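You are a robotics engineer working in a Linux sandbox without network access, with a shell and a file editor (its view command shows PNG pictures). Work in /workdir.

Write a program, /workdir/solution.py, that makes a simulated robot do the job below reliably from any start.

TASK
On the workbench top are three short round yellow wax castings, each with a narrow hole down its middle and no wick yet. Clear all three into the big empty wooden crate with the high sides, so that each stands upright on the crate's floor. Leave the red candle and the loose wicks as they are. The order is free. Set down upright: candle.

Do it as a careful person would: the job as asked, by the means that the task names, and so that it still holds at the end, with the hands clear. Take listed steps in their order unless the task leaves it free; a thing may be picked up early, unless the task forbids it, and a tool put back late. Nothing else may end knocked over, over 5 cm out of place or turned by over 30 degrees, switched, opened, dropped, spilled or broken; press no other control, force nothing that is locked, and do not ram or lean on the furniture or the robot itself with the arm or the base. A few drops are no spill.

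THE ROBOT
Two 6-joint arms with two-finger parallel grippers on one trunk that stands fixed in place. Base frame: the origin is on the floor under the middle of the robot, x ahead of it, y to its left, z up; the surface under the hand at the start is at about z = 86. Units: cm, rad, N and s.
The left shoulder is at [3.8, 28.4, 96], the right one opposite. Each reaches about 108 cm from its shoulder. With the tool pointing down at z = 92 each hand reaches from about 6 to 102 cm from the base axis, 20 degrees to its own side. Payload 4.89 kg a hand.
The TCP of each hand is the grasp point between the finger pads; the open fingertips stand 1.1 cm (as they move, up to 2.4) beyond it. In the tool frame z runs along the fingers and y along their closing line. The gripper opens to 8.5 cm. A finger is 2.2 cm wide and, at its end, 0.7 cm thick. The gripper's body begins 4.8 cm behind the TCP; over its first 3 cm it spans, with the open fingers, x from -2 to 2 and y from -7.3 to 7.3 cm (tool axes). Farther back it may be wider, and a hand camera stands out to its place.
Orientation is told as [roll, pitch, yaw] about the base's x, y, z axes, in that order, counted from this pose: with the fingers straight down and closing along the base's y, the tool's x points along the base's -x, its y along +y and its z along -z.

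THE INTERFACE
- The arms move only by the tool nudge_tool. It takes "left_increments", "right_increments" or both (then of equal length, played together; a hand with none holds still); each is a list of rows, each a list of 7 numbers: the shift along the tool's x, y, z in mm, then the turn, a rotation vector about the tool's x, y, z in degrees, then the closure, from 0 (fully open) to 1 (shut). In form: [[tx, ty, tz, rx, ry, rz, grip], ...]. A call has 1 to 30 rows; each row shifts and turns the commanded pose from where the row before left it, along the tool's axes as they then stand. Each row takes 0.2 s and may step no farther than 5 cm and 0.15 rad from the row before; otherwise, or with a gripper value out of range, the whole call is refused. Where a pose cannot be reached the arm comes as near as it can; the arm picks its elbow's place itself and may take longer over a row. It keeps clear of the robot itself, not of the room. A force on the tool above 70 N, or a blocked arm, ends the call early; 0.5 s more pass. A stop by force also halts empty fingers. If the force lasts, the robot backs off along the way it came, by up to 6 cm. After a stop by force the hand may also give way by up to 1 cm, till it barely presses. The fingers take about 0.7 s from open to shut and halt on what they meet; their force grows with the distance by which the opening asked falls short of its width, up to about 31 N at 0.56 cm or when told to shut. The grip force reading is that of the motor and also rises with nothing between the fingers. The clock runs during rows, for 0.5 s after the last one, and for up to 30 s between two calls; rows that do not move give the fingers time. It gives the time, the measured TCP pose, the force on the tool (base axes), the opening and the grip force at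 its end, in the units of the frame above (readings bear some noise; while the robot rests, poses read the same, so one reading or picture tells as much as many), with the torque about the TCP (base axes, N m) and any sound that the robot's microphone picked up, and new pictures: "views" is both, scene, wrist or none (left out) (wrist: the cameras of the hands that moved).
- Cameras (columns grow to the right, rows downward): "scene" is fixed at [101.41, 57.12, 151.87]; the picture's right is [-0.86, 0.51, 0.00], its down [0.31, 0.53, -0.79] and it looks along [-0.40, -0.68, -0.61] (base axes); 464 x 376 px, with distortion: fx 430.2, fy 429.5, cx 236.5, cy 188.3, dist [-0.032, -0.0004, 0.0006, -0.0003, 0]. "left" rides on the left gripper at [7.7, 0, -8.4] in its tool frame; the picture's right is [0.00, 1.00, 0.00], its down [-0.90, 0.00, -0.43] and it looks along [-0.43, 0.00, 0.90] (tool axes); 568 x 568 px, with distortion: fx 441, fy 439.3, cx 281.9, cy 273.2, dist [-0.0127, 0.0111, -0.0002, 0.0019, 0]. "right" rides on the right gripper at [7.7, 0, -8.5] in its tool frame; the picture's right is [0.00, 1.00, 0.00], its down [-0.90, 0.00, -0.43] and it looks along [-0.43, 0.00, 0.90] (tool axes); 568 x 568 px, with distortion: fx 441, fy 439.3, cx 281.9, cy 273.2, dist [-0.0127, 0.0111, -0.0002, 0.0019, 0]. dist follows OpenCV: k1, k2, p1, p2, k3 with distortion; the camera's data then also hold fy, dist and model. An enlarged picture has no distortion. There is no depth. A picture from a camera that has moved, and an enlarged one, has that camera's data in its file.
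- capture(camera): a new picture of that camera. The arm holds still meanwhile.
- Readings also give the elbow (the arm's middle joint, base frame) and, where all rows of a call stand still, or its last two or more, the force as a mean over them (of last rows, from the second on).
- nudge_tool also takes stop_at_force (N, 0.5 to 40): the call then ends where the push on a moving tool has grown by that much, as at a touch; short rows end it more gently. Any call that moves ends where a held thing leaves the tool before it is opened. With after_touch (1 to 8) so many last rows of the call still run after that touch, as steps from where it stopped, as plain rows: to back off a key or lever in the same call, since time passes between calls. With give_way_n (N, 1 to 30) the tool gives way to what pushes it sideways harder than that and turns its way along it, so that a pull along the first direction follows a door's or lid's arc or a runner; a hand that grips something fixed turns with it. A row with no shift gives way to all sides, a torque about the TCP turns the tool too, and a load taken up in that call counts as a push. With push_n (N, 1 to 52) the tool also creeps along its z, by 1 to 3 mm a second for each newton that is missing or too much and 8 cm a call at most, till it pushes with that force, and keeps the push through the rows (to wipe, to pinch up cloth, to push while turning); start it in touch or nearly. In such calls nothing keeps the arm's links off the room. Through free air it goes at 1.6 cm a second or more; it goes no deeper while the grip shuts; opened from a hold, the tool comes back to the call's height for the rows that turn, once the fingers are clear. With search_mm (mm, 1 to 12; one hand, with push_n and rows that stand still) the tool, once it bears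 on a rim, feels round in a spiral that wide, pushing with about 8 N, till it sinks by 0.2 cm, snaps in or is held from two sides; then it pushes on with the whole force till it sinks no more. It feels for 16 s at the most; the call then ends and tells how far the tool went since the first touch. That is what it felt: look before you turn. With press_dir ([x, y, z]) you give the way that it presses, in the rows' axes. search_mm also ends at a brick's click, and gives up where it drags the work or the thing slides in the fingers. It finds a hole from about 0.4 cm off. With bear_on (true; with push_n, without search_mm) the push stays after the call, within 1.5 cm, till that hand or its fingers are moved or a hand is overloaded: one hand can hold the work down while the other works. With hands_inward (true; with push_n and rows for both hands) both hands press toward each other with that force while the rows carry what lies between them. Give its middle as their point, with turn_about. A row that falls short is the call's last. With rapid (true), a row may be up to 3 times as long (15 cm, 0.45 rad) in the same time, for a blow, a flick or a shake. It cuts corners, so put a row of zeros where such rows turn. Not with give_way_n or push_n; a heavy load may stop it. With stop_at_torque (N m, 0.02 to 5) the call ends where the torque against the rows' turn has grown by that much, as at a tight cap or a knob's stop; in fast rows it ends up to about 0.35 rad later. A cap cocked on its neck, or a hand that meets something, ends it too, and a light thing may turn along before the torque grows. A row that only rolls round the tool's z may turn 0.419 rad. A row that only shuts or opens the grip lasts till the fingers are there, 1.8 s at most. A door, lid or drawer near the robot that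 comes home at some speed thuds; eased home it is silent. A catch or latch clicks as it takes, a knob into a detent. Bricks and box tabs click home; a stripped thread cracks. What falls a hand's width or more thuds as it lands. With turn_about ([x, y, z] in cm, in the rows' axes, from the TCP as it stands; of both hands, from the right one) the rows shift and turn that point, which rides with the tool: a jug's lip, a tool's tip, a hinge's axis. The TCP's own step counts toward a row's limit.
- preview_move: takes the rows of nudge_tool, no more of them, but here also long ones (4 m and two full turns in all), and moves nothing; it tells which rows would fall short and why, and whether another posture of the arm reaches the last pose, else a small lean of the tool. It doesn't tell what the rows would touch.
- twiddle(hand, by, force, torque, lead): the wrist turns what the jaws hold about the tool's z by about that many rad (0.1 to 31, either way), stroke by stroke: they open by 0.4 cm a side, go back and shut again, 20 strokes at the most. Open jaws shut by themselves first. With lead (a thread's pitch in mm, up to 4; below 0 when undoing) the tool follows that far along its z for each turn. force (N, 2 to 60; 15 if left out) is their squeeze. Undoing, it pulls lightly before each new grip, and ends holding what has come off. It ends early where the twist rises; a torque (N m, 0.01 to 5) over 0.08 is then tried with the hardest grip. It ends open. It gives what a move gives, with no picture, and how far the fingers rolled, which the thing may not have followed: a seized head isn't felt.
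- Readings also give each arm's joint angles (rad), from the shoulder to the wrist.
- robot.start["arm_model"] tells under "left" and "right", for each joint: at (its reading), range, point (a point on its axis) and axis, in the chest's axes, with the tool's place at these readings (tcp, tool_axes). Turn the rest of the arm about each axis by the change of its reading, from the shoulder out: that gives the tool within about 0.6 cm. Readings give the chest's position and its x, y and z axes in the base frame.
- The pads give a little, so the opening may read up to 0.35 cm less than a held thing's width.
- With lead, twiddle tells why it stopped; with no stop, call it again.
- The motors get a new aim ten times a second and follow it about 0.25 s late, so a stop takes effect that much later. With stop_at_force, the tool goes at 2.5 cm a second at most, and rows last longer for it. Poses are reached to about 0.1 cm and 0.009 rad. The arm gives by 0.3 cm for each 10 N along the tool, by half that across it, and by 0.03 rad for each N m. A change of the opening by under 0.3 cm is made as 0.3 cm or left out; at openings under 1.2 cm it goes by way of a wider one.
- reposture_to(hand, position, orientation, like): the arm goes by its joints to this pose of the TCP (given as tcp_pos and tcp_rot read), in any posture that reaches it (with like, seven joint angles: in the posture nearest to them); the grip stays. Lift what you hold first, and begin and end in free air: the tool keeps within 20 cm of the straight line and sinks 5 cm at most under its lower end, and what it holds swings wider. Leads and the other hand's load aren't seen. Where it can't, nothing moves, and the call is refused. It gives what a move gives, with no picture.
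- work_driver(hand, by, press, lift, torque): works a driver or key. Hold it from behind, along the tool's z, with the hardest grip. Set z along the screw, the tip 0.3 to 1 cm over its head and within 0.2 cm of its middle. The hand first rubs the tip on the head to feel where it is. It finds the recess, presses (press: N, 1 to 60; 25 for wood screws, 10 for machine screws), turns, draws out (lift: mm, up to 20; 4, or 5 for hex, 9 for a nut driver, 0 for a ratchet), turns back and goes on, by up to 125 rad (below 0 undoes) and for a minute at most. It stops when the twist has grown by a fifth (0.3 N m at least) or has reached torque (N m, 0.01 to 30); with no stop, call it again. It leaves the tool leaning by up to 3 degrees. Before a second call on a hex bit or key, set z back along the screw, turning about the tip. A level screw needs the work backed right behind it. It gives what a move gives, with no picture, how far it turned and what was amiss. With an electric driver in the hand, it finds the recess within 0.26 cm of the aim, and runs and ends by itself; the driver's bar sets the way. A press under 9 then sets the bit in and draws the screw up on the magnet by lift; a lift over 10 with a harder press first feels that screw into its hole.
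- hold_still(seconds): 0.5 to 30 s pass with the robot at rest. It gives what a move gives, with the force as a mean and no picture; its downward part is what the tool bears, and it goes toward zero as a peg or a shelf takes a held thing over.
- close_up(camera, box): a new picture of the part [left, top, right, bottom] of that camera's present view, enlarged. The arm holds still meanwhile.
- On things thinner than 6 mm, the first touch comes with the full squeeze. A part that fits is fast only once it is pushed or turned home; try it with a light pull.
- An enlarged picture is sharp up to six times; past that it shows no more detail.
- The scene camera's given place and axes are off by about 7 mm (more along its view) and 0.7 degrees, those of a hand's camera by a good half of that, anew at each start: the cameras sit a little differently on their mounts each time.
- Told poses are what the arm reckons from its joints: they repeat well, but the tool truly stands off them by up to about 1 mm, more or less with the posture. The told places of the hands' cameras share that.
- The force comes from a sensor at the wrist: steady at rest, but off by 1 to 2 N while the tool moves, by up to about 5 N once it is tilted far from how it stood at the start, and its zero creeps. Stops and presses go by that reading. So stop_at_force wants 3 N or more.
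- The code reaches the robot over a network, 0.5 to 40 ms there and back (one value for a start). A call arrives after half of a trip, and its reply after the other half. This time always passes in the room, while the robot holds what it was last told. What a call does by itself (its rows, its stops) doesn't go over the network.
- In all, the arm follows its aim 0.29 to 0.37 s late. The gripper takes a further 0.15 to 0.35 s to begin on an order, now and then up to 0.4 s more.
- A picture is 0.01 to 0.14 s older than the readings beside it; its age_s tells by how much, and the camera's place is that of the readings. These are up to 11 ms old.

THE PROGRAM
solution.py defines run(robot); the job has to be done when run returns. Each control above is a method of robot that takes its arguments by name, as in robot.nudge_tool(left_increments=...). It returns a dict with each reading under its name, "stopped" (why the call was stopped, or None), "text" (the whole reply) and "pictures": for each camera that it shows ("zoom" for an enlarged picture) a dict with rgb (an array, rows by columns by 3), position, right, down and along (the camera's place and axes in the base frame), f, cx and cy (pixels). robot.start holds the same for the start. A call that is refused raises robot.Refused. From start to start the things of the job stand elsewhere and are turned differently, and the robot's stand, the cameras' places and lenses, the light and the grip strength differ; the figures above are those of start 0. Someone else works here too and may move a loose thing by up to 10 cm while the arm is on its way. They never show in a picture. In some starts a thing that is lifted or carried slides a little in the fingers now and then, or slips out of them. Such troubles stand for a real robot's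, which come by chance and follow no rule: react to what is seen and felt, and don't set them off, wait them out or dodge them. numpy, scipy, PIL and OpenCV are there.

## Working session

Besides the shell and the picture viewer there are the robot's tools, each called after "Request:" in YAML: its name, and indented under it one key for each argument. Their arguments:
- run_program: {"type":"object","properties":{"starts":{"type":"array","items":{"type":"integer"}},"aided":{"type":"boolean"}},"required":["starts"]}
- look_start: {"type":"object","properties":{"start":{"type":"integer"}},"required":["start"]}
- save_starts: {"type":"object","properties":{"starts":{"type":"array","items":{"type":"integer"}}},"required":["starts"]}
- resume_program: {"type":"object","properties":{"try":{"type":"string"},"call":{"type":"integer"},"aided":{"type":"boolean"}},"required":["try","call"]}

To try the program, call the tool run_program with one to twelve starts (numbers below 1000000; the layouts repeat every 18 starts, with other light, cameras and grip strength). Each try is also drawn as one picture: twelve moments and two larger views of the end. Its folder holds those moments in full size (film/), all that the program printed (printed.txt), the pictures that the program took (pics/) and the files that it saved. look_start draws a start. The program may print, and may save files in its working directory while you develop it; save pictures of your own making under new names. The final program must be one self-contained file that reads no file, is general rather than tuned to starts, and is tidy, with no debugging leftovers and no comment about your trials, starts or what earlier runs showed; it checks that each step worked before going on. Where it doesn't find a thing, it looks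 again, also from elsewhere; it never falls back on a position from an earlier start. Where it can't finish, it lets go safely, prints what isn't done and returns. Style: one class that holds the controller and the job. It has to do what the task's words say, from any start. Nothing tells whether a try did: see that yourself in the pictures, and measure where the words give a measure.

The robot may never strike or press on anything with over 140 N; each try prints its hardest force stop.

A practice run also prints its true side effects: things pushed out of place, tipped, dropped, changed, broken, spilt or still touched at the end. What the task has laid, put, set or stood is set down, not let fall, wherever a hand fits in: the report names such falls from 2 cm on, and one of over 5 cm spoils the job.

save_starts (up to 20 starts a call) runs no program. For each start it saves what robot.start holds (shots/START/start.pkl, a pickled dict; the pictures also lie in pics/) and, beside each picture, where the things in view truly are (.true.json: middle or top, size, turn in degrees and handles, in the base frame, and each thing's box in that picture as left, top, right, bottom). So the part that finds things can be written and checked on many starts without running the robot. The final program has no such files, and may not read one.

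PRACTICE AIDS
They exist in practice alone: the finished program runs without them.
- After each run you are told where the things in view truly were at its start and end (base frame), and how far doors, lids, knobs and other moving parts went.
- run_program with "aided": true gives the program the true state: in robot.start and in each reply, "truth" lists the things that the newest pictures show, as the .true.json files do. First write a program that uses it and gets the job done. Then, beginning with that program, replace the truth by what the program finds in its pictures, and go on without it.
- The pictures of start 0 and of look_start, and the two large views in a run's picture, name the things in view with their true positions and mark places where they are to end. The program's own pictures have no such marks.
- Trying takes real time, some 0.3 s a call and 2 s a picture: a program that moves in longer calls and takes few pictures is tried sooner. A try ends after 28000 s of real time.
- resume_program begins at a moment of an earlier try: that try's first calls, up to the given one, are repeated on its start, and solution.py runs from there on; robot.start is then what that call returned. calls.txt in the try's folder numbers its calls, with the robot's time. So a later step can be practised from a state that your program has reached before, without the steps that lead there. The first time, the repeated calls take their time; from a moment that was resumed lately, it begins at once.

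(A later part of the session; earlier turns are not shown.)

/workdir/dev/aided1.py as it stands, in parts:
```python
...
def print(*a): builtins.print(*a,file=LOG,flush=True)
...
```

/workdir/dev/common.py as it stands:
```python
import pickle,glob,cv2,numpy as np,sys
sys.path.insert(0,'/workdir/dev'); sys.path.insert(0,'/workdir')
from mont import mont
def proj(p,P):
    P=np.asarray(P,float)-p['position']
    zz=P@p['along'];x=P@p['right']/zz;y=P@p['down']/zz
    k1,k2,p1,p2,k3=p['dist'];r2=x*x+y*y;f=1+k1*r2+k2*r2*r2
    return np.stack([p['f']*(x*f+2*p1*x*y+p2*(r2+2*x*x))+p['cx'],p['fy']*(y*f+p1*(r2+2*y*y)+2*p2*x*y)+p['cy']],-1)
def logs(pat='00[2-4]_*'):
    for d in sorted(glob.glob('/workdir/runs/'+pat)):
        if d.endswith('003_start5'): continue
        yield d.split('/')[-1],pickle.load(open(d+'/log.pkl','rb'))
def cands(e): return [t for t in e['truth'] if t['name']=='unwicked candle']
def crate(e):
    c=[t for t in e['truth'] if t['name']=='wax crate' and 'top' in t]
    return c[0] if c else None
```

```bash
cd /workdir; sed -n 820,1200p dev/core.py
```

```text
    def inspect(self, casting):
        """Looks at a casting from four sides: how it rests, what is near it, and which end is its top."""
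        first = self.random.uniform(0, np.pi / 2) if stands(casting) else heading_of(casting.axis)
        views, close_ups = [], []
        for heading in first + np.arange(4) * np.pi / 2:
            if self.aim(casting.middle, 25, 0.65, heading + np.array([-0.35, 0, 0.35]), casting):
                views.append(self.look())
                close_ups.append(self.enlarge(views[-1], casting.middle))
        if len(views) > 1:
            casting = self.locate(casting, views)
        if casting:
            self.find_top(casting, close_ups)

    def locate(self, casting, views):
        """Replaces a casting by what several views show in its place, resting in any way."""
        axes = (casting.axis, UP, unit(UP + casting.axis), unit(UP - 0.99 * casting.axis))
        middle, axis, _ = max((self.fit_free(views, casting.middle + rise * UP, axis, 0.7, 0.25, 0.3)
                               for rise, axis in product((0, 1.5), axes)), key=lambda result: result[2])
        self.castings = [c for c in self.castings
                         if c is not casting and (c.known or norm(c.middle - middle) > SAME)]
        fits = sorted(self.casting_match(view, middle[None], axis[None], 0.5)[0] for view in views)
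        if fits[-2] < 0.5 or any(norm(c.middle - middle) < SAME for c in self.castings):
            return None
        up = np.sign(axis[2]) if abs(axis[2]) > 0.97 else axis[2] * (abs(axis[2]) > 0.2)
        (rested,), (axis,) = self.resting(np.array([[*middle[:2], heading_of(axis)]]), up)
        perch = middle[2] - rested[2] if middle[2] - rested[2] > 0.8 else 0.0
        if perch:
            self.empty |= (norm((CELLS - middle)[..., :2]) < 9) & (CELLS[..., 2] > BENCH + perch)
            self.map_clutter()
        return self.remember(rested + perch * UP, axis, False, casting.handled, perch)

    def find_top(self, casting, close_ups):
        """Points a casting's axis at its dished end; in doubt, upward."""
        evidence = DISH / 3 * casting.axis[2]
        for view in close_ups:
            facing = casting.axis @ unit(view.position - casting.middle)
            depth = self.hole_depth(view, casting) if 0.4 < abs(facing) < 0.9 else None
            if depth is not None:
                evidence += np.sign(facing) * np.clip(depth - DISH / 2, -0.6 * DISH, 0.6 * DISH)
        casting.axis, casting.known = casting.axis * np.copysign(1, evidence), True

    # ------------------------------------------------------------------ planning

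    def convenience(self, hand, poses):
        """Favours the working hand, little motion and a slack arm; after setbacks, also chance."""
        posture = self.posture(hand, poses)
        move = posture.poses - self.pose(hand)
        effort = 0.4 * (hand != self.hand) + 0.08 * np.abs(move[:, 3])
        effort += 0.04 * np.minimum(norm(move[:, :2]), 6)
        chance = 0.15 * min(self.setbacks, 4) * (not self.held) * self.random.random(len(poses))
        return chance - effort - 0.02 * np.maximum(posture.strain + 6, 0)

    @staticmethod
    def grip_poses(pads, yaw, lean):
        """Poses with the middle of the finger pads at these points."""
        return np.c_[pads - 0.42 * orientation(yaw, lean)[..., 2], yaw, lean]

    def grips(self, casting):
        """Ways to take a casting: across it, or by its ends if it lies level."""
        lengthwise, up = heading_of(casting.axis) + np.array([0, np.pi]), abs(casting.axis[2])
        if up > 0.99:
            families = [(YAWS, 2 * RADIUS, 0, (0.5, 1.0, 1.5, 2.0))]
        else:
            families = [(lengthwise, 2 * RADIUS, shift, (0.5, 0.9)) for shift in (-1.0, -0.2, 0.6, 1.4)]
        if up < 0.01:
            families.append((lengthwise + np.pi / 2, HEIGHT, 0, (0.5, 0.9)))
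        for hand, (yaws, width, shift, lifts), slack in product(HANDS, families, (2.1, 1.3)):
            yaw, lean, lift = combinations(yaws, LEANS, lifts)
            poses = self.grip_poses(casting.middle + shift * casting.axis + np.outer(lift, UP), yaw, lean)
            leeway = self.leeway(hand, poses, [width + slack, width], casting)
            merit = (np.minimum(leeway, 1) + self.convenience(hand, poses) + 0.6 * slack
                     - 0.6 * lift - 0.2 * abs(shift - 0.6) - np.abs(lean - BEST_LEAN))
            for one_lean in np.unique(lean[leeway > 0.25]):
                best = np.where((lean == one_lean) & (leeway > 0.25), merit, -np.inf).argmax()
                yield SimpleNamespace(casting=casting, hand=hand, pose=poses[best], width=width,
                                      opening=width + slack, merit=merit[best])

    @staticmethod
    def hold_of(grip):
        """How a grip will hold its casting, in the tool frame."""
        axes = orientation(*grip.pose[3:])
        return SimpleNamespace(middle=(grip.casting.middle - grip.pose[:3]) @ axes * [1, 0, 1],
                               axis=grip.casting.axis @ axes, width=grip.width, opening=grip.opening,
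                               origin=grip.casting.middle[:2], stood=grip.casting.axis[2] > 0.5)

    def crate_spots(self):
        x, y = combinations(np.linspace(-12, 12, 13), np.linspace(-6, 6, 7))
        pose = self.crate.pose
        return pose[:2] + np.outer(x, level(pose[2])[:2]) + np.outer(y, level(pose[2] + np.pi / 2)[:2])

    def bench_spots(self):
        """The roomiest places where the bench was seen to be bare."""
        spots = CELLS[20:90:3, 24:97:3, 0].reshape(-1, 3)
        bareness = np.minimum(self.bareness(spots), self.room(spots + UP)) * (self.floor(spots) == BENCH)
        best = np.argsort(-np.minimum(bareness, 10) + 0.03 * np.abs(spots[:, 1]))[:60]
        return spots[best[bareness[best] > 5], :2]

    def plan_put(self, hand, hold, spots, upright=True):
        """The best way to stand a held casting on one of these spots, or to lay it
        there so that it can then be stood up; None if there is none."""
        tilt = np.arccos(np.clip((orientation(0, LEANS) @ hold.axis)[:, 2], -1, 1))
        misfit = tilt if upright else np.abs(tilt - np.pi / 2)
        gap = self.room(np.c_[spots, np.full(len(spots), BENCH + 2)]) - (RADIUS if upright else HEIGHT / 2)
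        spot, option, yaw = combinations(np.flatnonzero(gap > 0.8), np.flatnonzero(misfit < 0.22),
                                         YAWS[::2])
        if not len(spot):
            return None
        offset, axis = self.carried(hold, np.c_[np.zeros((len(yaw), 3)), yaw, LEANS[option]])
        middle = np.c_[spots[spot], self.floor(spots[spot]) + half_height(axis)]
        poses = np.c_[middle - offset, yaw, LEANS[option]]
        leeway = self.leeway(hand, poses, [hold.width, hold.opening])
        if not upright:
            lean = np.full(len(yaw), STANDING_UP)
            again = self.grip_poses(middle + 0.6 * axis + 0.9 * UP, heading_of(axis), lean)
            leeway = np.minimum(leeway, np.max([self.leeway(h, again, [6.0]) for h in HANDS], 0) - 0.4)
        merit = (np.minimum(leeway, 1.8) + 0.3 * np.minimum(gap[spot], 5) - 5 * misfit[option]
                 + self.convenience(hand, poses) + 0.02 * np.minimum(norm(spots[spot] - hold.origin), 70))
        best = np.where(leeway > 0.25, merit, -np.inf).argmax()
        return poses[best] if leeway[best] > 0.25 else None

    def destinations(self):
        """Where a casting may go, in order: standing in the crate, standing on the bench, lying."""
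        crate, bench = self.crate_spots(), self.bench_spots()
        return [(crate, True), (bench, True), (bench, False), (crate, False)]

    def plan_pick(self, castings):
        """The grip that brings one of these castings farthest toward standing in the crate."""
        grips = sorted((grip for c in castings for grip in self.grips(c)), key=lambda grip: -grip.merit)
        for rank, (spots, upright) in enumerate(self.destinations()):
            tried = set()
            for grip in grips:
                hold = self.hold_of(grip)
                kind = (grip.hand, *np.round(hold.axis, 2), *np.round(hold.middle))
                if kind in tried or (rank and grip.casting.axis[2] > 0.5):
                    continue
                tried.add(kind)
                others, self.castings = self.castings, [c for c in self.castings if c is not grip.casting]
                pose = self.plan_put(grip.hand, hold, spots, upright)
                self.castings = others
                if pose is not None:
                    return grip
        return None

    # ----------------------------------------------------------------- the job

    def line_up(self, grip):
        """Looks at a casting and fits the grip to it; tells whether the grip is still good."""
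        casting, planned = grip.casting, grip.casting.middle
        self.look()
        grip.pose[:3] += casting.middle - planned
        leeway = self.leeway(grip.hand, grip.pose[None], [grip.opening], casting)[0]
        return not casting.gone and norm(casting.middle - planned) < 1 and leeway > 0.1

    def approach(self, grip):
        """Comes down on a casting in stages, looking at each; tells whether it can be gripped."""
        self.work_with(grip.hand)
        self.rise()
        self.jaws(grip.opening)
        grip.pose = self.posture(grip.hand, grip.pose).poses
        hover = raised(grip.pose, 11.5)
        hover[:3] += 13 * np.sin(grip.pose[4]) * level(grip.pose[3])
        self.travel(self.aloft(grip.hand, hover))
        if not self.line_up(grip):
            return False
        self.travel(raised(grip.pose, RISE - 1))
        if not self.line_up(grip):
            return False
        if self.follow([grip.pose], 1.0, stop_at_force=6):
            raise Trouble("the fingers met something on the way down")
        return self.line_up(grip)

    def grasp(self, grip):
        """Shuts the fingers and checks that they hold the casting."""
        grip.pose = self.pose(grip.hand)
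        self.jaws(0)
        if abs(self.now[grip.hand + "_opening"] - grip.width) > 0.5:
            self.jaws(grip.opening)
            raise Trouble("the fingers did not close on the casting")
        self.held, self.trim = self.hold_of(grip), 0.0
        self.castings = [other for other in self.castings if other is not grip.casting]

    def plan_delivery(self, destinations):
        for spots, upright in destinations:
            pose = self.plan_put(self.hand, self.held, spots, upright)
            if pose is not None:
                return pose
        raise Trouble("no free place for the casting was found")

    def take_to(self, destinations):
        """Carries the held casting to the first destination with room, looks, and sets it down."""
        self.travel(self.aloft(self.hand, self.plan_delivery(destinations)))
        self.look()
        pose = self.plan_delivery(destinations)
        self.travel(self.aloft(self.hand, pose))
        self.set_down(pose)

    def deliver(self, grip):
        """Lifts the held casting and takes it to its place, or back if it has slid to the fingertips."""
        self.rise()
        self.look()
        middle, _ = self.carried(self.held, grip.pose)
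        if grip.pose[2] - middle[2] > 3.3 and self.regrips < 3:
            self.regrips += 1
            self.set_down(raised(grip.pose, grip.casting.middle[2] - middle[2]))
        else:
            self.take_to(self.destinations())

    def set_down(self, pose):
        """Lowers the held casting to this pose until it bears, lets go, and looks whether it stays."""
        pose = self.posture(self.hand, pose).poses
        for _ in range(3):
            heights = np.minimum([RISE, 1.5, -3.5], self.pose(self.hand)[2] - pose[2])
            touched = self.follow(raised(pose, heights), np.array([0.5, 0.5, 0.3]), stop_at_force=4)
            self.look()
            middle, axis = self.carried(self.held, self.pose(self.hand))
            if touched and middle[2] - half_height(axis) - self.floor(middle[None])[0] < 1.2:
                break
        else:
            raise Trouble("the casting did not come to rest on the floor")
        hold, self.held = self.held, None
        self.jaws(hold.opening)
        axis = np.sign(axis[2]) * UP if abs(axis[2]) > 0.5 else unit(axis * [1, 1, 0])
        middle[2] = self.floor(middle[None])[0] + half_height(axis)
        casting = self.remember(middle, axis, known=hold.stood, handled=True)
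        self.rise()
        self.look()
        if casting.gone:
            self.upset = True
            raise Trouble("the casting did not stay as it was set down")
        if sum(map(self.cleared, self.castings)) > self.progress:
            self.progress += 1
            self.setbacks = self.regrips = 0

    def fetch(self, grip):
        """Takes a casting to its place, or backs off if it isn't found as planned."""
        if self.approach(grip):
            self.grasp(grip)
            self.deliver(grip)
        else:
            self.setbacks += 1
            self.rise()
            if len(self.castings) < COUNT:
                self.look_down(grip.casting.middle, 34)

    def cleared(self, casting):
        """Whether a casting has been set down upright in the crate."""
        upright = casting.known and casting.axis[2] > 0.99
        return bool(casting.handled and upright and self.in_crate(casting.middle))

    def step(self):
        """Does the next thing that needs doing; tells whether the job is done."""
        loose = [casting for casting in self.castings if not self.cleared(casting)]
        if self.held:
            self.take_to(list(product((self.held.origin[None], self.bench_spots()), (True, False))))
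        elif not self.surveyed:
            self.survey()
        elif len(self.castings) - len(loose) >= COUNT:
            return self.confirm()
        elif not loose:
            raise Trouble("a casting is missing")
        elif any(not casting.known for casting in loose):
            self.inspect(next(casting for casting in loose if not casting.known))
        elif grip := self.plan_pick(loose):
            self.fetch(grip)
        else:
            print("Looking closer: no safe grip was found.")
            self.setbacks, self.trim = self.setbacks + 1, min(self.trim + 0.35, 1.75)
            self.inspect(loose[self.setbacks % len(loose)])
        return False

    def confirm(self):
        """Makes sure from above, with the hands clear, that all castings stand in the crate."""
        began = self.now["clock"]
        nearer = [(casting.middle, 34) for casting in self.castings if self.cleared(casting)]
        for place, distance in [(self.crate.pose, 44), *nearer]:
            self.look_down(place, distance)
            if sum(self.cleared(c) and c.seen > began for c in self.castings) >= COUNT:
                return True
        raise Trouble("not all castings were seen standing in the crate")

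    def let_go(self):
        """Leaves a held casting on the first thing under it and takes the hand away."""
        if self.held:
            pose = self.pose(self.hand)
            self.follow([raised(pose, BENCH + 2.6 - pose[2])], 0.4, stop_at_force=4)
            opening, self.held = self.held.opening, None
            self.jaws(opening)
        if self.hand:
            self.rise()

    def run(self):
        for _ in range(STEPS):
            try:
                if self.step():
                    print("All three castings stand upright in the crate.")
                    return
            except (Trouble, self.robot.Refused) as trouble:
                print(f"Looking again: {trouble}.")
                self.surveyed = False
                self.setbacks += 1
            if self.setbacks > PATIENCE:
                break
        with suppress(Trouble, self.robot.Refused):
            self.let_go()
        left = COUNT - sum(map(self.cleared, self.castings))
        if left > 0:
            print(f"Not done: {left} of the {COUNT} castings could not be set upright in the crate.")
        else:
            print("Not confirmed: the castings were set into the crate, but not all were seen standing.")


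def run(robot):
    CastingJob(robot).run()
```

```bash
cd /workdir/runs; for s in 102 106 108; do echo == $s; cat 016_start$s/printed.txt; ls 016_start$s; wc -l 016_start$s/calls.txt; done; head -c 3000 016_start108/calls.txt
```

```text
== 102
Looking again: the casting slipped out of the fingers.
Looking again: the arm fell short.
Looking again: the arm fell short.
Looking again: the casting slipped out of the fingers.
All three castings stand upright in the crate.
calls.txt
film
film.png
pics
printed.txt
solution.py
173 016_start102/calls.txt
== 106
Looking again: the casting slipped out of the fingers.
Looking again: the arm fell short.
All three castings stand upright in the crate.
calls.txt
film
film.png
pics
printed.txt
solution.py
135 016_start106/calls.txt
== 108
Looking again: the fingers met something on the way down.
All three castings stand upright in the crate.
calls.txt
film
film.png
pics
printed.txt
solution.py
89 016_start108/calls.txt
1 2.8 s nudge_tool
2 4.9 s nudge_tool
3 4.9 s capture
4 8.9 s nudge_tool
5 8.9 s capture
6 11.1 s nudge_tool
7 11.1 s capture
8 13.8 s nudge_tool
9 13.8 s capture
10 18.0 s nudge_tool
11 18.0 s capture
12 21.3 s nudge_tool
13 23.1 s nudge_tool
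14 23.1 s capture
15 24.6 s nudge_tool
16 25.7 s nudge_tool
17 25.7 s capture
18 28.5 s nudge_tool
19 28.5 s capture
20 30.2 s nudge_tool
21 31.6 s nudge_tool
22 31.6 s capture
23 38.1 s nudge_tool
24 38.1 s capture
25 44.4 s nudge_tool
26 44.5 s capture
27 45.9 s nudge_tool
28 47.4 s nudge_tool
29 47.4 s capture
30 51.2 s nudge_tool
31 52.1 s nudge_tool
32 52.1 s capture
33 53.7 s nudge_tool
34 54.7 s nudge_tool
35 54.7 s capture
36 57.8 s nudge_tool
37 59.1 s nudge_tool
38 60.6 s nudge_tool
39 64.5 s nudge_tool
40 64.5 s capture
41 67.7 s nudge_tool
42 67.7 s capture
43 70.2 s nudge_tool
44 70.2 s capture
45 72.6 s nudge_tool
46 72.6 s capture
47 76.7 s nudge_tool
48 76.7 s capture
49 79.7 s nudge_tool
50 81.4 s nudge_tool
51 81.4 s capture
52 83.2 s nudge_tool
53 83.2 s capture
54 84.6 s nudge_tool
55 85.6 s nudge_tool
56 85.6 s capture
57 88.5 s nudge_tool
58 88.5 s capture
59 90.9 s nudge_tool
60 92.4 s nudge_tool
61 92.4 s capture
62 98.8 s nudge_tool
63 98.8 s capture
64 100.2 s nudge_tool
65 106.0 s nudge_tool
66 106.0 s capture
67 107.5 s nudge_tool
68 109.0 s nudge_tool
69 109.0 s capture
70 112.7 s nudge_tool
71 112.7 s capture
72 114.2 s nudge_tool
73 115.3 s nudge_tool
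74 115.3 s capture
75 118.1 s nudge_tool
76 118.1 s capture
77 119.7 s nudge_tool
78 121.2 s nudge_tool
79 121.2 s capture
80 126.5 s nudge_tool
81 126.5 s capture
82 132.8 s nudge_tool
83 132.8 s capture
84 134.4 s nudge_tool
85 135.9 s nudge_tool
86 135.9 s capture
87 137.4 s nudge_tool
88 139.4 s nudge_tool
89 139.4 s capture
```

```bash
cd /workdir/dev; cat build.sh; cat lg.sh; ls; cat x_log.txt 2>/dev/null | head -120
```

```text
#!/bin/sh
# usage: build.sh [extra.txt]  -> dev solution;  build.sh final -> core only
cd /workdir/dev
if [ "$1" = final ]; then cp core.py ../solution.py; exit; fi
python3 - "$1" <<'P'
import sys
w=open('wrap.txt').read()
if sys.argv[1]: w=w.replace('#EXTRA',open(sys.argv[1]).read())
open('../solution.py','w').write(open('core.py').read()+w)
P
#!/bin/sh
# brief log
grep "^PICK\|^SET\|^PRINT\|INSPECT\|LOCATE\|DEPTH\|top ->\|^END\|^SURVEY\|Trace\|Error\|^DROP" /workdir/runs/$1/log.txt | cut -c1-150
aided1.py
build.sh
common.py
core.py
core_008.py
core_009.py
core_011.py
core_012.py
core_013.py
core_015.py
ed.py
fit.py
hold.py
lg.sh
mont.py
p1.py
p2.txt
perc.py
rp.py
t1.py
t10.py
t11.py
t12.py
t13.py
t14.py
t15.py
t16.py
t17.py
t18.py
t19.py
t2.py
t20.py
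t21.py
t22.py
t23.py
t3.py
t4.py
t5.py
t6.py
t7.py
t8.py
t9.py
v.py
wrap.txt
x_block.txt
x_drop.txt
```

```bash
cd /workdir/dev; cat wrap.txt; cat x_drop.txt; cat v.py; cat rp.py
```

```text
# ---- development logging (not part of the final program)
import pickle, builtins, traceback, time
LOGF = open('log.txt', 'w'); PICS = []
def log(*a): builtins.print(*a, file=LOGF, flush=True)
def print(*a): log('PRINT', *a); builtins.print(*a)
def r1(x, n=1): return np.round(np.asarray(x, float), n).tolist()
def pp(p): return r1(p[:3]) + r1(np.degrees(p[3:]), 0)
class Dev(CastingJob):
    def follow(s, w, step=4.0, **o):
        try: return super().follow(w, step, **o)
        finally:
            h = s.hand; log('  go', h, pp(np.array(w)[-1]), 'at', pp(s.pose(h)), 'F', r1(s.now[h+'_contact_force']), 'op', s.now[h+'_opening'], s.now['stopped'] or '', s.now.get('sound') or '', 't', s.now['clock'])
    def jaws(s, w):
        super().jaws(w); log('  jaws', round(w, 1), s.now[s.hand+'_opening'], s.now[s.hand+'_gripper_force'], r1(s.now[s.hand+'_contact_force']))
    def develop(s, cam, pic, *a):
        PICS.append(dict(tag=getattr(s, 'doing', ''), cam=cam, pic=pic, truth=s.now.get('truth'), read={k: v for k, v in s.now.items() if k.startswith(('left', 'right', 'clock'))}))
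        return super().develop(cam, pic, *a)
    def look(s, boxes=False):
        v = super().look(boxes)
        log(' LOOK', len(PICS)-1, [(r1(c.middle), r1(c.axis), 'KP'[s.cleared(c)] if c.known else '?', '*' if c.seen == s.now['clock'] else '') for c in s.castings],
            ('held', r1(s.held.middle), r1(s.held.axis, 2)) if s.held else '', [(r1(b.pose[:2]), round(np.degrees(b.pose[2])), r1([b.fit, b.share], 2)) for b in (s.crate, s.tray) if b] if boxes else '')
        if s.now.get('truth'): log('   truth', [(t['centre'], t['tilt']) for t in s.now['truth'] if t['name'] == 'unwicked candle'])
        return v
    def locate(s, c, vs):
        n = super().locate(c, vs); log('  LOCATE', len(vs), n and (r1(n.middle), r1(n.axis, 2), round(n.perch, 1)), [(t['centre'], t['tilt']) for t in s.now.get('truth', []) if t['name'] == 'unwicked candle' and norm(t['centre'] - c.middle) < 4]); return n
    def inspect(s, c): log('INSPECT', r1(c.middle), r1(c.axis)); s.doing = 'top'; super().inspect(c)
    def hole_depth(s, v, c):
        d = super().hole_depth(v, c); log('  DEPTH', d and round(d, 2), 'facing', r1(c.axis @ unit(v.position - c.middle))); return d
    def approach(s, g):
        log('PICK', g.hand, pp(g.pose), round(g.opening, 1), 'merit', round(g.merit, 2), 'leeway', r1(s.leeway(g.hand, g.pose[None], [g.opening, g.width], g.casting), 2)); s.doing = 'pick'; return super().approach(g)
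    def deliver(s, g): log('DELIVER'); s.doing = 'deliver'; return super().deliver(g)
    def set_down(s, p): log('SET', pp(p), 'leeway', r1(s.leeway(s.hand, p[None], [s.held.opening, s.held.width]), 2)); s.doing = 'set'; return super().set_down(p)
    def survey(s): log('SURVEY'); s.doing = 'survey'; return super().survey()
    def find_top(s, c, z): super().find_top(c, z); log('  top ->', r1(c.axis))
    def confirm(s): log('CONFIRM'); s.doing = 'confirm'; return super().confirm()
#EXTRA
def run(robot):
    j = Dev(robot); t = time.process_time()
    try: j.run()
    except Exception: log(traceback.format_exc()); raise
    finally:
        log('END clock', j.now['clock'], 'cpu', round(time.process_time() - t)); pickle.dump(PICS, open('log.pkl', 'wb'))
_route, _nudge = Dev.route, Dev.nudge
def route(s, a, b):
    if not hasattr(s, 'rng'): s.rng = np.random.default_rng(int(s.robot.start['pictures']['scene']['rgb'].sum())); s.drops = 0
    s.armed = bool(s.held) and norm(a[:2] - b[:2]) > 25 and s.drops < 2 and not any(not stands(c) for c in s.castings) and abs(s.held.axis[2]) > .6 and s.held.origin[0] > 76
    return _route(s, a, b)
def nudge(s, rows, **o):
    if getattr(s, 'armed', False) and len(rows) > 5:
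        s.armed = False; s.drops += 1; k = s.rng.integers(0, len(rows) - 2)
        R = [[*map(float, r), 1.0 if i < k else 0.3] for i, r in enumerate(rows[:k + 3])]
        s.now.update(s.robot.nudge_tool(**{s.hand + '_increments': R})); _nudge(s, [[0] * 6])
        log('DROP at', pp(s.pose(s.hand))); return
    return _nudge(s, rows, **o)
Dev.route, Dev.nudge = route, nudge
# usage: v.py RUN idx,idx,... [size]
from common import *
L=pickle.load(open('/workdir/runs/'+sys.argv[1]+'/log.pkl','rb')); I=[int(x) for x in sys.argv[2].split(',')]
mont([np.clip(L[i]['pic']['rgb']*1.4,0,255).astype('u1') for i in I],[f"{i} {L[i]['tag']}" for i in I],'/workdir/m.png',4,int(sys.argv[3]) if len(sys.argv)>3 else 380)
# replay perception of a run up to a picture index; draw the clutter map
from t3 import *
import re
def replay(run,upto,each=None,since=0):
    L=pickle.load(open(f'/workdir/runs/{run}/log.pkl','rb')); j=job('start%d'%(int(run.split('start')[1])%18)); j.L=L
    for line in open(f'/workdir/runs/{run}/log.txt'):
        if line.startswith('SURVEY'):
            j.forget_clutter()
            for b in filter(None,(j.crate,j.tray)): b.quality=0
        m=re.match(r' LOOK (\d+)',line)
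        if not m: continue
        i=int(m[1]); e=L[i]
        if i>upto: break
        if i<since: continue
        j.hand=e['cam']; j.robot.capture=lambda camera:{**e['read'],'pictures':{camera:e['pic']}}
        h=re.search(r"'held', (\[.*?\]), (\[.*?\])",line)
        j.held=NS(middle=np.array(eval(h[1])),axis=unit(np.array(eval(h[2]))),width=3.7) if h else None
        v=j.look(boxes=e['tag'] in('survey','confirm'))
        if each: each(j,i,v)
    return j
def mapim(j):
    H=np.where(j.clutter<0,np.arange(1,11),0).max(2); im=np.zeros((*H.shape,3),'u1'); im[j.empty[...,0]]=(40,70,40); im[H>0]=np.c_[60+19*H[H>0],19*H[H>0],0*H[H>0]]
    im=cv2.resize(im,None,fx=5,fy=5,interpolation=0); P=lambda p:(int((p[1]+60.5)*5),int((p[0]-9.5)*5))
    for c in j.castings: cv2.circle(im,P(c.middle),9,(0,255,255),1)
    for b in filter(None,(j.crate,j.tray)):
        p=b.pose; c=[P(p[:2]+s*b.shape.half[0]*level(p[2])[:2]+t*b.shape.half[1]*level(p[2]+np.pi/2)[:2]) for s,t in((1,1),(1,-1),(-1,-1),(-1,1))]; cv2.polylines(im,[np.array(c)],True,(255,255,255))
    return cv2.resize(im[::-1,::-1],(568,568),interpolation=3)
def waxim(v): return (np.clip((v.maps[...,0]-.45)*2,0,1)*255*(.5+.5*v.maps[...,2])).astype('u1')
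def rgb(v): return np.clip(v.rgb*1.4,0,255).astype('u1')
```

```bash
cd /workdir/dev; cp core.py core_016.py; ./build.sh; tail -5 ../solution.py
```

```text
    j = Dev(robot); t = time.process_time()
    try: j.run()
    except Exception: log(traceback.format_exc()); raise
    finally:
        log('END clock', j.now['clock'], 'cpu', round(time.process_time() - t)); pickle.dump(PICS, open('log.pkl', 'wb'))
```

Request:
run_program:
  starts: [102,106,108]
  aided: true

```text
start 102: the program ran to its end; ended at 196 s after 122 calls; force stops 0; side effects: none; picture: runs/017_start102/film.png
truly, at the start (base frame, cm): unwicked candle middle [91.8, 13.0, 89.0], turned -90.0 degrees; wax crate top [41.8, 0.6, 86.3], turned 87.0 degrees; unwicked candle middle [91.4, 7.4, 89.0], turned -59.0 degrees; unwicked candle middle [92.8, -2.0, 89.0], turned -81.0 degrees; nail middle [62.7, 15.8, 90.2], turned -90.0 degrees; nail middle [62.7, 10.2, 90.2], turned -90.0 degrees; nail middle [68.3, 15.8, 90.2], turned -90.0 degrees; first mould cavity middle [62.7, 15.8, 87.1], slid to -0.0 (shut 0.0, open 0.0); kitchen scale tare button middle [59.1, -35.1, 87.9], slid to -0.0 (shut 0.0, open 0.2); silicone candle mould middle [65.5, 13.0, 89.4], turned -90.0 degrees; kitchen scale middle [68.0, -30.0, 86.9], turned -93.0 degrees; third mould cavity middle [68.3, 15.8, 87.1], slid to -0.0 (shut 0.0, open 0.0); wicked tealight cup middle [61.9, -7.3, 87.3], turned -90.0 degrees; wax crate middle [41.8, 0.6, 89.5], turned 87.0 degrees; wicked tealight cup middle [68.1, -7.3, 87.3], turned -90.0 degrees; wicked tealight cup middle [61.5, -1.5, 87.3], turned -90.0 degrees
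truly, at the end (base frame, cm): unwicked candle middle [39.9, 2.2, 89.0], turned -145.0 degrees; wax crate top [41.8, 0.6, 86.3], turned 87.0 degrees; unwicked candle middle [39.7, -6.8, 89.0], turned -21.0 degrees; unwicked candle middle [44.3, 8.8, 89.0], turned -114.0 degrees; wax crate middle [41.8, 0.6, 89.5], turned 87.0 degrees; kitchen scale tare button middle [59.1, -35.1, 87.9], slid to -0.0 (shut 0.0, open 0.2); kitchen scale middle [68.0, -30.0, 86.9], turned -93.0 degrees; nail middle [62.7, 10.2, 90.2], turned -90.0 degrees; wicked tealight cup middle [61.5, -1.5, 87.3], turned -90.0 degrees; second mould cavity middle [62.7, 10.2, 87.1], slid to -0.0 (shut 0.0, open 0.0); silicone candle mould middle [65.5, 13.0, 89.4], turned -90.0 degrees; nail middle [68.3, 10.2, 90.2], turned -90.0 degrees; first mould cavity middle [62.7, 15.8, 87.1], slid to -0.0 (shut 0.0, open 0.0); wicked tealight cup middle [61.9, -7.3, 87.3], turned -90.0 degrees; nail middle [68.3, 15.8, 90.2], turned -90.0 degrees; candle dish middle [93.0, -32.0, 86.8], turned -90.0 degrees
truly, parts that move: first mould cavity slides from 0 (shut) to 0 (open) mm: -0 at the start, -0 to -0 on the way, -0 at the end; kitchen scale tare button slides from 0 (shut) to 2 (open) mm: -0 at the start, -0 to -0 on the way, -0 at the end; third mould cavity slides from 0 (shut) to 0 (open) mm: -0 at the start, -0 to -0 on the way, -0 at the end; lighter trigger slides from 0 (shut) to 5 (open) mm: -0 at the start, -0 to -0 on the way, -0 at the end; second mould cavity slides from 0 (shut) to 0 (open) mm: -0 at the start, -0 to -0 on the way, -0 at the end; fourth mould cavity slides from 0 (shut) to 0 (open) mm: -0 at the start, -0 to -0 on the way, -0 at the end; dial turns from 0 (shut) to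 355 (open) degrees: 0 at the start, 0 to 0 on the way, 0 at the end
Looking again: the casting slipped out of the fingers.
All three castings stand upright in the crate.

start 106: the program ran to its end; ended at 205 s after 134 calls; force stops 0; side effects: none; picture: runs/017_start106/film.png
truly, at the start (base frame, cm): unwicked candle middle [86.8, -2.0, 89.0], turned -90.0 degrees; wax crate top [34.9, -17.0, 86.3], turned 94.0 degrees; unwicked candle middle [86.4, -7.6, 89.0], turned -59.0 degrees; unwicked candle middle [87.3, -15.7, 89.0], turned -94.0 degrees; wicked tealight cup middle [56.9, -22.3, 87.3], turned -90.0 degrees; wicked tealight cup middle [56.5, -16.5, 87.3], turned -90.0 degrees; wax crate middle [34.9, -17.0, 89.5], turned 94.0 degrees; nail middle [57.7, 0.8, 90.2], turned -90.0 degrees; wicked tealight cup middle [63.1, -22.3, 87.3], turned -90.0 degrees; wicked tealight cup middle [62.7, -16.5, 87.3], turned -90.0 degrees; nail middle [57.7, -4.8, 90.2], turned -90.0 degrees; nail middle [63.3, 0.8, 90.2], turned -90.0 degrees; first mould cavity middle [57.7, 0.8, 87.1], slid to -0.0 (shut 0.0, open 0.0); kitchen scale tare button middle [54.1, -50.1, 87.9], slid to -0.0 (shut 0.0, open 0.2); silicone candle mould middle [60.5, -2.0, 89.4], turned -90.0 degrees; kitchen scale middle [63.0, -45.0, 86.9], turned -93.0 degrees
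truly, at the end (base frame, cm): unwicked candle middle [32.7, -13.2, 89.0], turned 161.0 degrees; wax crate top [34.9, -17.0, 86.3], turned 94.0 degrees; unwicked candle middle [33.7, -23.4, 89.0], turned 31.0 degrees; unwicked candle middle [32.9, -7.0, 89.0], turned -46.0 degrees; enamel saucepan middle [65.6, 44.5, 90.4], turned 52.0 degrees; wax crate middle [34.9, -17.0, 89.5], turned 94.0 degrees; probe thermometer middle [72.5, 27.8, 86.6], turned 167.0 degrees; wicked tealight cup middle [56.9, -22.3, 87.3], turned -90.0 degrees; wicked tealight cup middle [56.5, -16.5, 87.3], turned -90.0 degrees; battery cap middle [77.1, 23.2, 87.0], turned 167.0 degrees; nail middle [57.7, -4.8, 90.2], turned -90.0 degrees; nail middle [57.7, 0.8, 90.2], turned -90.0 degrees; second mould cavity middle [57.7, -4.8, 87.1], slid to -0.0 (shut 0.0, open 0.0); wicked tealight cup middle [62.7, -16.5, 87.3], turned -90.0 degrees; wicked tealight cup middle [63.1, -22.3, 87.3], turned -90.0 degrees; nail middle [63.3, -4.8, 90.2], turned -90.0 degrees
truly, parts that move: first mould cavity slides from 0 (shut) to 0 (open) mm: -0 at the start, -0 to -0 on the way, -0 at the end; kitchen scale tare button slides from 0 (shut) to 2 (open) mm: -0 at the start, -0 to -0 on the way, -0 at the end; second mould cavity slides from 0 (shut) to 0 (open) mm: -0 at the start, -0 to -0 on the way, -0 at the end; third mould cavity slides from 0 (shut) to 0 (open) mm: -0 at the start, -0 to -0 on the way, -0 at the end; fourth mould cavity slides from 0 (shut) to 0 (open) mm: -0 at the start, -0 to -0 on the way, -0 at the end; lighter trigger slides from 0 (shut) to 5 (open) mm: -0 at the start, -0 to -0 on the way, -0 at the end
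Looking again: the casting slipped out of the fingers.
Looking again: the casting slipped out of the fingers.
All three castings stand upright in the crate.

start 108: the program ran to its end; ended at 137 s after 88 calls; force stops 0; side effects: none; picture: runs/017_start108/film.png
truly, at the start (base frame, cm): unwicked candle middle [96.8, 8.0, 89.0], turned -90.0 degrees; wax crate top [44.3, 4.1, 86.3], turned 90.0 degrees; unwicked candle middle [96.4, 2.4, 89.0], turned -59.0 degrees; unwicked candle middle [95.4, -4.9, 89.0], turned -18.0 degrees; wicked tealight cup middle [66.9, -12.3, 87.3], turned -90.0 degrees; nail middle [67.7, 10.8, 90.2], turned -90.0 degrees; wicked tealight cup middle [66.5, -6.5, 87.3], turned -90.0 degrees; wax crate middle [44.3, 4.1, 89.5], turned 90.0 degrees; nail middle [67.7, 5.2, 90.2], turned -90.0 degrees; wicked tealight cup middle [73.1, -12.3, 87.3], turned -90.0 degrees; nail middle [73.3, 10.8, 90.2], turned -90.0 degrees; wicked tealight cup middle [72.7, -6.5, 87.3], turned -90.0 degrees; silicone candle mould middle [70.5, 8.0, 89.4], turned -90.0 degrees; nail middle [73.3, 5.2, 90.2], turned -90.0 degrees; kitchen scale tare button middle [64.1, -40.0, 87.9], slid to -0.0 (shut 0.0, open 0.2); kitchen scale middle [73.0, -35.0, 86.9], turned -93.0 degrees
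truly, at the end (base frame, cm): unwicked candle middle [42.2, -3.6, 89.0], turned -130.0 degrees; wax crate top [44.3, 4.1, 86.3], turned 90.0 degrees; unwicked candle middle [46.4, 12.3, 89.0], turned -98.0 degrees; unwicked candle middle [42.5, 6.5, 89.0], turned -49.0 degrees; kitchen scale tare button middle [64.1, -40.0, 87.9], slid to -0.0 (shut 0.0, open 0.2); wax crate middle [44.3, 4.1, 89.5], turned 90.0 degrees; kitchen scale middle [73.0, -35.0, 86.9], turned -93.0 degrees; nail middle [67.7, 10.8, 90.2], turned -90.0 degrees; nail middle [67.7, 5.2, 90.2], turned -90.0 degrees; first mould cavity middle [67.7, 10.8, 87.1], slid to -0.0 (shut 0.0, open 0.0); silicone candle mould middle [70.5, 8.0, 89.4], turned -90.0 degrees; second mould cavity middle [67.7, 5.2, 87.1], slid to -0.0 (shut 0.0, open 0.0); nail middle [73.3, 10.8, 90.2], turned -90.0 degrees; wicked tealight cup middle [66.5, -6.5, 87.3], turned -90.0 degrees; candle dish middle [98.0, -37.0, 86.8], turned -90.0 degrees; wicked tealight cup middle [66.9, -12.3, 87.3], turned -90.0 degrees
truly, parts that move: kitchen scale tare button slides from 0 (shut) to 2 (open) mm: -0 at the start, -0 to -0 on the way, -0 at the end; second mould cavity slides from 0 (shut) to 0 (open) mm: -0 at the start, -0 to -0 on the way, -0 at the end; first mould cavity slides from 0 (shut) to 0 (open) mm: -0 at the start, -0 to -0 on the way, -0 at the end; fourth mould cavity slides from 0 (shut) to 0 (open) mm: -0 at the start, -0 to -0 on the way, -0 at the end; third mould cavity slides from 0 (shut) to 0 (open) mm: -0 at the start, -0 to -0 on the way, -0 at the end; lighter trigger slides from 0 (shut) to 5 (open) mm: -0 at the start, -0 to -0 on the way, -0 at the end
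Looking again: the fingers met something on the way down.
All three castings stand upright in the crate.
```

```bash
cd /workdir/runs; grep -n -B14 -A6 "PRINT Looking" 017_start108/log.txt | cut -c1-260
```

```text
77-PICK left [96.2, 2.8, 89.8, 110.0, 40.0] 5.8 merit 0.78 leeway [0.48]
78-  go left [42.5, 6.7, 99.1, 80.0, 40.0] at [42.5, 6.7, 99.1, 80.0, 40.0] F [1.3, 0.6, -0.3] op 5.81   t 45.9
79-  jaws 5.8 5.81 0.1 [1.3, 0.6, -0.3]
80-  go left [42.5, 6.7, 99.1, 80.0, 40.0] at [42.5, 6.7, 99.1, 80.0, 40.0] F [1.3, 0.6, -0.3] op 5.81   t 45.9
81-  go left [93.4, 10.7, 101.3, 110.0, 40.0] at [93.3, 10.8, 101.3, 110.0, 40.0] F [2.5, -0.5, 1.7] op 5.81   t 49.7
82-  go left [93.4, 10.7, 101.3, 110.0, 40.0] at [93.3, 10.8, 101.3, 110.0, 40.0] F [2.5, -0.5, 1.7] op 5.81   t 49.7
83- LOOK 12 [([96.4, 2.7, 89.0], [0.0, 0.0, 1.0], 'K', '*'), ([96.9, 8.1, 89.0], [0.0, 0.0, 1.0], 'K', '*'), ([42.4, 6.6, 89.0], [0.0, 0.0, 1.0], 'P', '')]  
84-   truth [([96.8, 8.0, 89.0], 0), ([96.4, 2.4, 89.0], 0), ([42.5, 6.5, 89.0], 0)]
85-  go left [93.3, 10.8, 101.3, 110.0, 40.0] at [93.3, 10.8, 101.3, 110.0, 40.0] F [2.5, -0.5, 1.7] op 5.81   t 49.7
86-  go left [96.3, 2.9, 99.1, 110.0, 40.0] at [96.4, 3.0, 99.1, 110.0, 40.0] F [3.4, -0.2, 1.3] op 5.81   t 52.2
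87-  go left [96.3, 2.9, 94.8, 110.0, 40.0] at [96.3, 2.9, 94.9, 110.0, 40.0] F [2.2, 0.1, 2.0] op 5.81   t 53.3
88- LOOK 13 [([96.4, 2.5, 89.0], [0.0, 0.0, 1.0], 'K', '*'), ([96.9, 8.1, 89.0], [0.0, 0.0, 1.0], 'K', '*'), ([42.4, 6.6, 89.0], [0.0, 0.0, 1.0], 'P', '')]  
89-   truth [([96.8, 8.0, 89.0], 0), ([96.4, 2.4, 89.0], 0), ([42.5, 6.5, 89.0], 0)]
90-  go left [96.3, 2.8, 89.8, 110.0, 40.0] at [96.4, 2.8, 90.2, 110.0, 40.0] F [3.0, -0.4, 3.0] op 5.81 stopped in row 5 (left hand): the force on the tool changed by as much as was asked; the commanded pose now lies on the row's line, as far along as the too
91:PRINT Looking again: the fingers met something on the way down.
92-SURVEY
93-  go left [96.4, 2.8, 99.1, 110.0, 40.0] at [96.3, 2.7, 99.0, 110.0, 40.0] F [3.3, -0.3, 0.9] op 5.81   t 58.7
94-  jaws 8.5 8.47 0.0 [3.2, -0.1, 1.1]
95-  go left [96.3, 2.7, 99.0, 110.0, 40.0] at [96.3, 2.7, 99.0, 110.0, 40.0] F [3.2, -0.1, 1.1] op 8.47   t 60.2
96-  go left [37.6, 5.7, 119.4, 60.0, 20.0] at [37.5, 5.7, 119.2, 60.0, 20.0] F [0.2, 0.1, -0.5] op 8.47   t 64.1
97-  go left [37.6, 5.7, 119.4, 60.0, 20.0] at [37.7, 5.7, 119.4, 60.0, 20.0] F [0.2, 0.1, -1.1] op 8.47   t 65.0
```

```bash
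cd /workdir/runs; for s in 102 106; do echo == $s; awk '{printf "%s:%s:%s ", $1,$2,substr($4,1,3)} END{print ""}' 016_start$s/calls.txt; ls 016_start$s/pics | tr '\n' ' ' | sed 's/_left//g; s/_right//g' | cut -c1-600; done
```

```text
== 102
1:2.3:nud 2:4.7:nud 3:4.7:cap 4:8.7:nud 5:9.6:nud 6:9.6:cap 7:12.0:nud 8:12.0:cap 9:14.7:nud 10:14.7:cap 11:18.8:nud 12:18.8:cap 13:22.0:nud 14:23.7:nud 15:23.8:cap 16:25.1:nud 17:26.2:nud 18:26.2:cap 19:29.2:nud 20:29.2:cap 21:30.9:nud 22:32.3:nud 23:34.2:nud 24:37.9:nud 25:38.0:cap 26:40.7:nud 27:40.8:cap 28:43.1:nud 29:43.1:cap 30:46.2:nud 31:46.2:cap 32:49.4:nud 33:49.4:cap 34:54.0:nud 35:58.0:nud 36:58.0:cap 37:62.2:nud 38:66.3:nud 39:66.4:cap 40:73.6:nud 41:75.2:nud 42:78.6:nud 43:78.6:cap 44:80.7:nud 45:80.7:cap 46:83.7:nud 47:83.7:cap 48:85.8:nud 49:85.8:cap 50:88.7:nud 51:88.7:cap 52:92.7:nud 53:92.7:cap 54:95.5:nud 55:99.8:nud 56:99.8:cap 57:103.9:nud 58:103.9:cap 59:106.9:nud 60:106.9:cap 61:109.7:nud 62:109.7:cap 63:112.1:nud 64:112.1:cap 65:114.6:nud 66:114.6:cap 67:114.8:clo 68:119.4:nud 69:119.5:cap 70:119.7:clo 71:122.3:nud 72:126.8:nud 73:126.8:cap 74:128.5:nud 75:129.6:nud 76:129.6:cap 77:132.5:nud 78:132.5:cap 79:134.2:nud 80:135.7:nud 81:135.7:cap 82:137.1:nud 83:143.5:nud 84:143.5:cap 85:149.8:nud 86:149.8:cap 87:151.3:nud 88:152.6:nud 89:152.6:cap 90:157.1:nud 91:157.9:nud 92:157.9:cap 93:159.3:nud 94:160.3:nud 95:160.4:cap 96:161.4:nud 97:162.7:nud 98:164.2:nud 99:164.2:cap 100:167.8:nud 101:167.8:cap 102:168.0:clo 103:172.6:nud 104:172.7:cap 105:172.9:clo 106:175.4:nud 107:179.8:nud 108:179.8:cap 109:181.2:nud 110:182.2:nud 111:182.3:cap 112:185.1:nud 113:185.1:cap 114:186.7:nud 115:188.2:nud 116:188.2:cap 117:189.5:nud 118:195.1:nud 119:195.1:cap 120:196.5:nud 121:202.0:nud 122:202.0:cap 123:203.5:nud 124:204.8:nud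 125:204.8:cap 126:208.8:nud 127:208.8:cap 128:210.2:nud 129:211.2:nud 130:211.3:cap 131:214.1:nud 132:214.1:cap 133:216.8:nud 134:218.1:nud 135:220.0:nud 136:224.1:nud 137:224.1:cap 138:228.3:nud 139:228.3:cap 140:231.3:nud 141:231.3:cap 142:234.1:nud 143:234.1:cap 144:238.3:nud 145:238.4:cap 146:240.7:nud 147:240.7:cap 148:240.9:clo 149:246.1:nud 150:246.1:cap 151:246.3:clo 152:248.6:nud 153:253.9:nud 154:253.9:cap 155:255.2:nud 156:256.3:nud 157:256.3:cap 158:259.1:nud 159:259.1:cap 160:261.2:nud 161:262.7:nud 162:262.7:cap 163:269.5:nud 164:269.5:cap 165:270.9:nud 166:276.3:nud 167:276.4:cap 168:277.9:nud 169:279.1:nud 170:279.2:cap 171:280.6:nud 172:284.8:nud 173:284.8:cap 
000.json 000.png 000.json 000.png 000_scene.json 000_scene.png 003.json 003.png 007.json 007.png 009.json 009.png 012.json 012.png 014.json 014.png 018.json 018.png 021.json 021.png 024.json 024.png 030.json 030.png 032.json 032.png 035.json 035.png 037.json 037.png 040.json 040.png 044.json 044.png 048.json 048.png 054.json 054.png 056.json 056.png 059.json 059.png 061.json 061.png 064.json 064.png 066.json 066.png 070.json 070.png 073.json 073.png 075.json 075.png 078.json 078.png 080.json 080.png 082.json 082.png 083_zoom.json 083_zoom.png 086.json 086.png 087_zoom.json 087_zoom.png 091.jso
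== 106
1:3.0:nud 2:5.6:nud 3:5.6:cap 4:7.8:nud 5:7.8:cap 6:10.7:nud 7:10.7:cap 8:13.5:nud 9:13.5:cap 10:16.9:nud 11:16.9:cap 12:19.6:nud 13:19.6:cap 14:21.9:nud 15:22.0:cap 16:24.6:nud 17:26.2:nud 18:26.2:cap 19:27.7:nud 20:28.8:nud 21:28.8:cap 22:31.7:nud 23:31.7:cap 24:34.1:nud 25:35.6:nud 26:35.6:cap 27:42.7:nud 28:42.7:cap 29:44.0:nud 30:49.9:nud 31:49.9:cap 32:51.8:nud 33:53.1:nud 34:53.1:cap 35:57.7:nud 36:57.7:cap 37:59.2:nud 38:60.3:nud 39:60.3:cap 40:61.6:nud 41:63.1:nud 42:64.5:nud 43:64.5:cap 44:66.9:nud 45:68.3:nud 46:68.3:cap 47:69.7:nud 48:70.8:nud 49:70.8:cap 50:73.7:nud 51:73.7:cap 52:76.1:nud 53:77.5:nud 54:79.6:nud 55:82.8:nud 56:82.8:cap 57:85.1:nud 58:85.1:cap 59:88.1:nud 60:88.1:cap 61:90.8:nud 62:90.8:cap 63:93.6:nud 64:93.6:cap 65:96.3:nud 66:96.3:cap 67:98.6:nud 68:98.6:cap 69:98.9:clo 70:101.1:nud 71:101.1:cap 72:101.3:clo 73:108.2:nud 74:109.1:nud 75:112.5:nud 76:113.4:nud 77:113.4:cap 78:117.1:nud 79:117.1:cap 80:120.3:nud 81:120.3:cap 82:122.2:nud 83:122.2:cap 84:126.1:nud 85:126.1:cap 86:128.5:nud 87:128.5:cap 88:135.1:nud 89:135.1:cap 90:135.3:clo 91:138.8:nud 92:138.8:cap 93:139.1:clo 94:141.6:nud 95:144.9:nud 96:144.9:cap 97:146.3:nud 98:147.4:nud 99:147.4:cap 100:150.3:nud 101:150.3:cap 102:152.4:nud 103:153.9:nud 104:153.9:cap 105:159.9:nud 106:160.8:nud 107:160.8:cap 108:162.2:nud 109:167.8:nud 110:167.8:cap 111:169.5:nud 112:170.8:nud 113:170.8:cap 114:174.8:nud 115:174.8:cap 116:176.2:nud 117:177.3:nud 118:177.3:cap 119:180.1:nud 120:180.1:cap 121:182.5:nud 122:184.0:nud 123:184.0:cap 124:190.8:nud 125:190.8:cap 126:192.1:nud 127:193.1:nud 128:198.6:nud 129:198.6:cap 130:200.2:nud 131:201.5:nud 132:201.5:cap 133:203.0:nud 134:206.6:nud 135:206.6:cap 
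000.json 000.png 000.json 000.png 000_scene.json 000_scene.png 004.json 004.png 006.json 006.png 009.json 009.png 011.json 011.png 014.json 014.png 016.json 016.png 019.json 019.png 022.json 022.png 026.json 026.png 028.json 028.png 032.json 032.png 035.json 035.png 039.json 039.png 042.json 042.png 045.json 045.png 048.json 048.png 053.json 053.png 057.json 057.png 060.json 060.png 063.json 063.png 069.json 069.png 072.json 072.png 074.json 074.png 077.json 077.png 079.json 079.png 082.json 082.png 084.json 084.png 085_zoom.json 085_zoom.png 087.json 087.png 088_zoom.json 088_zoom.png 094.jso
```

```bash
cd /workdir; sed -n 90p runs/017_start108/log.txt; cat > solution.py <<'E'
def run(robot):
    s = robot.start
    print(s.get("text", "")[:1500])
E
```

```text
  go left [96.3, 2.8, 89.8, 110.0, 40.0] at [96.4, 2.8, 90.2, 110.0, 40.0] F [3.0, -0.4, 3.0] op 5.81 stopped in row 5 (left hand): the force on the tool changed by as much as was asked; the commanded pose now lies on the row's line, as far along as the tool got  t 56.5
```

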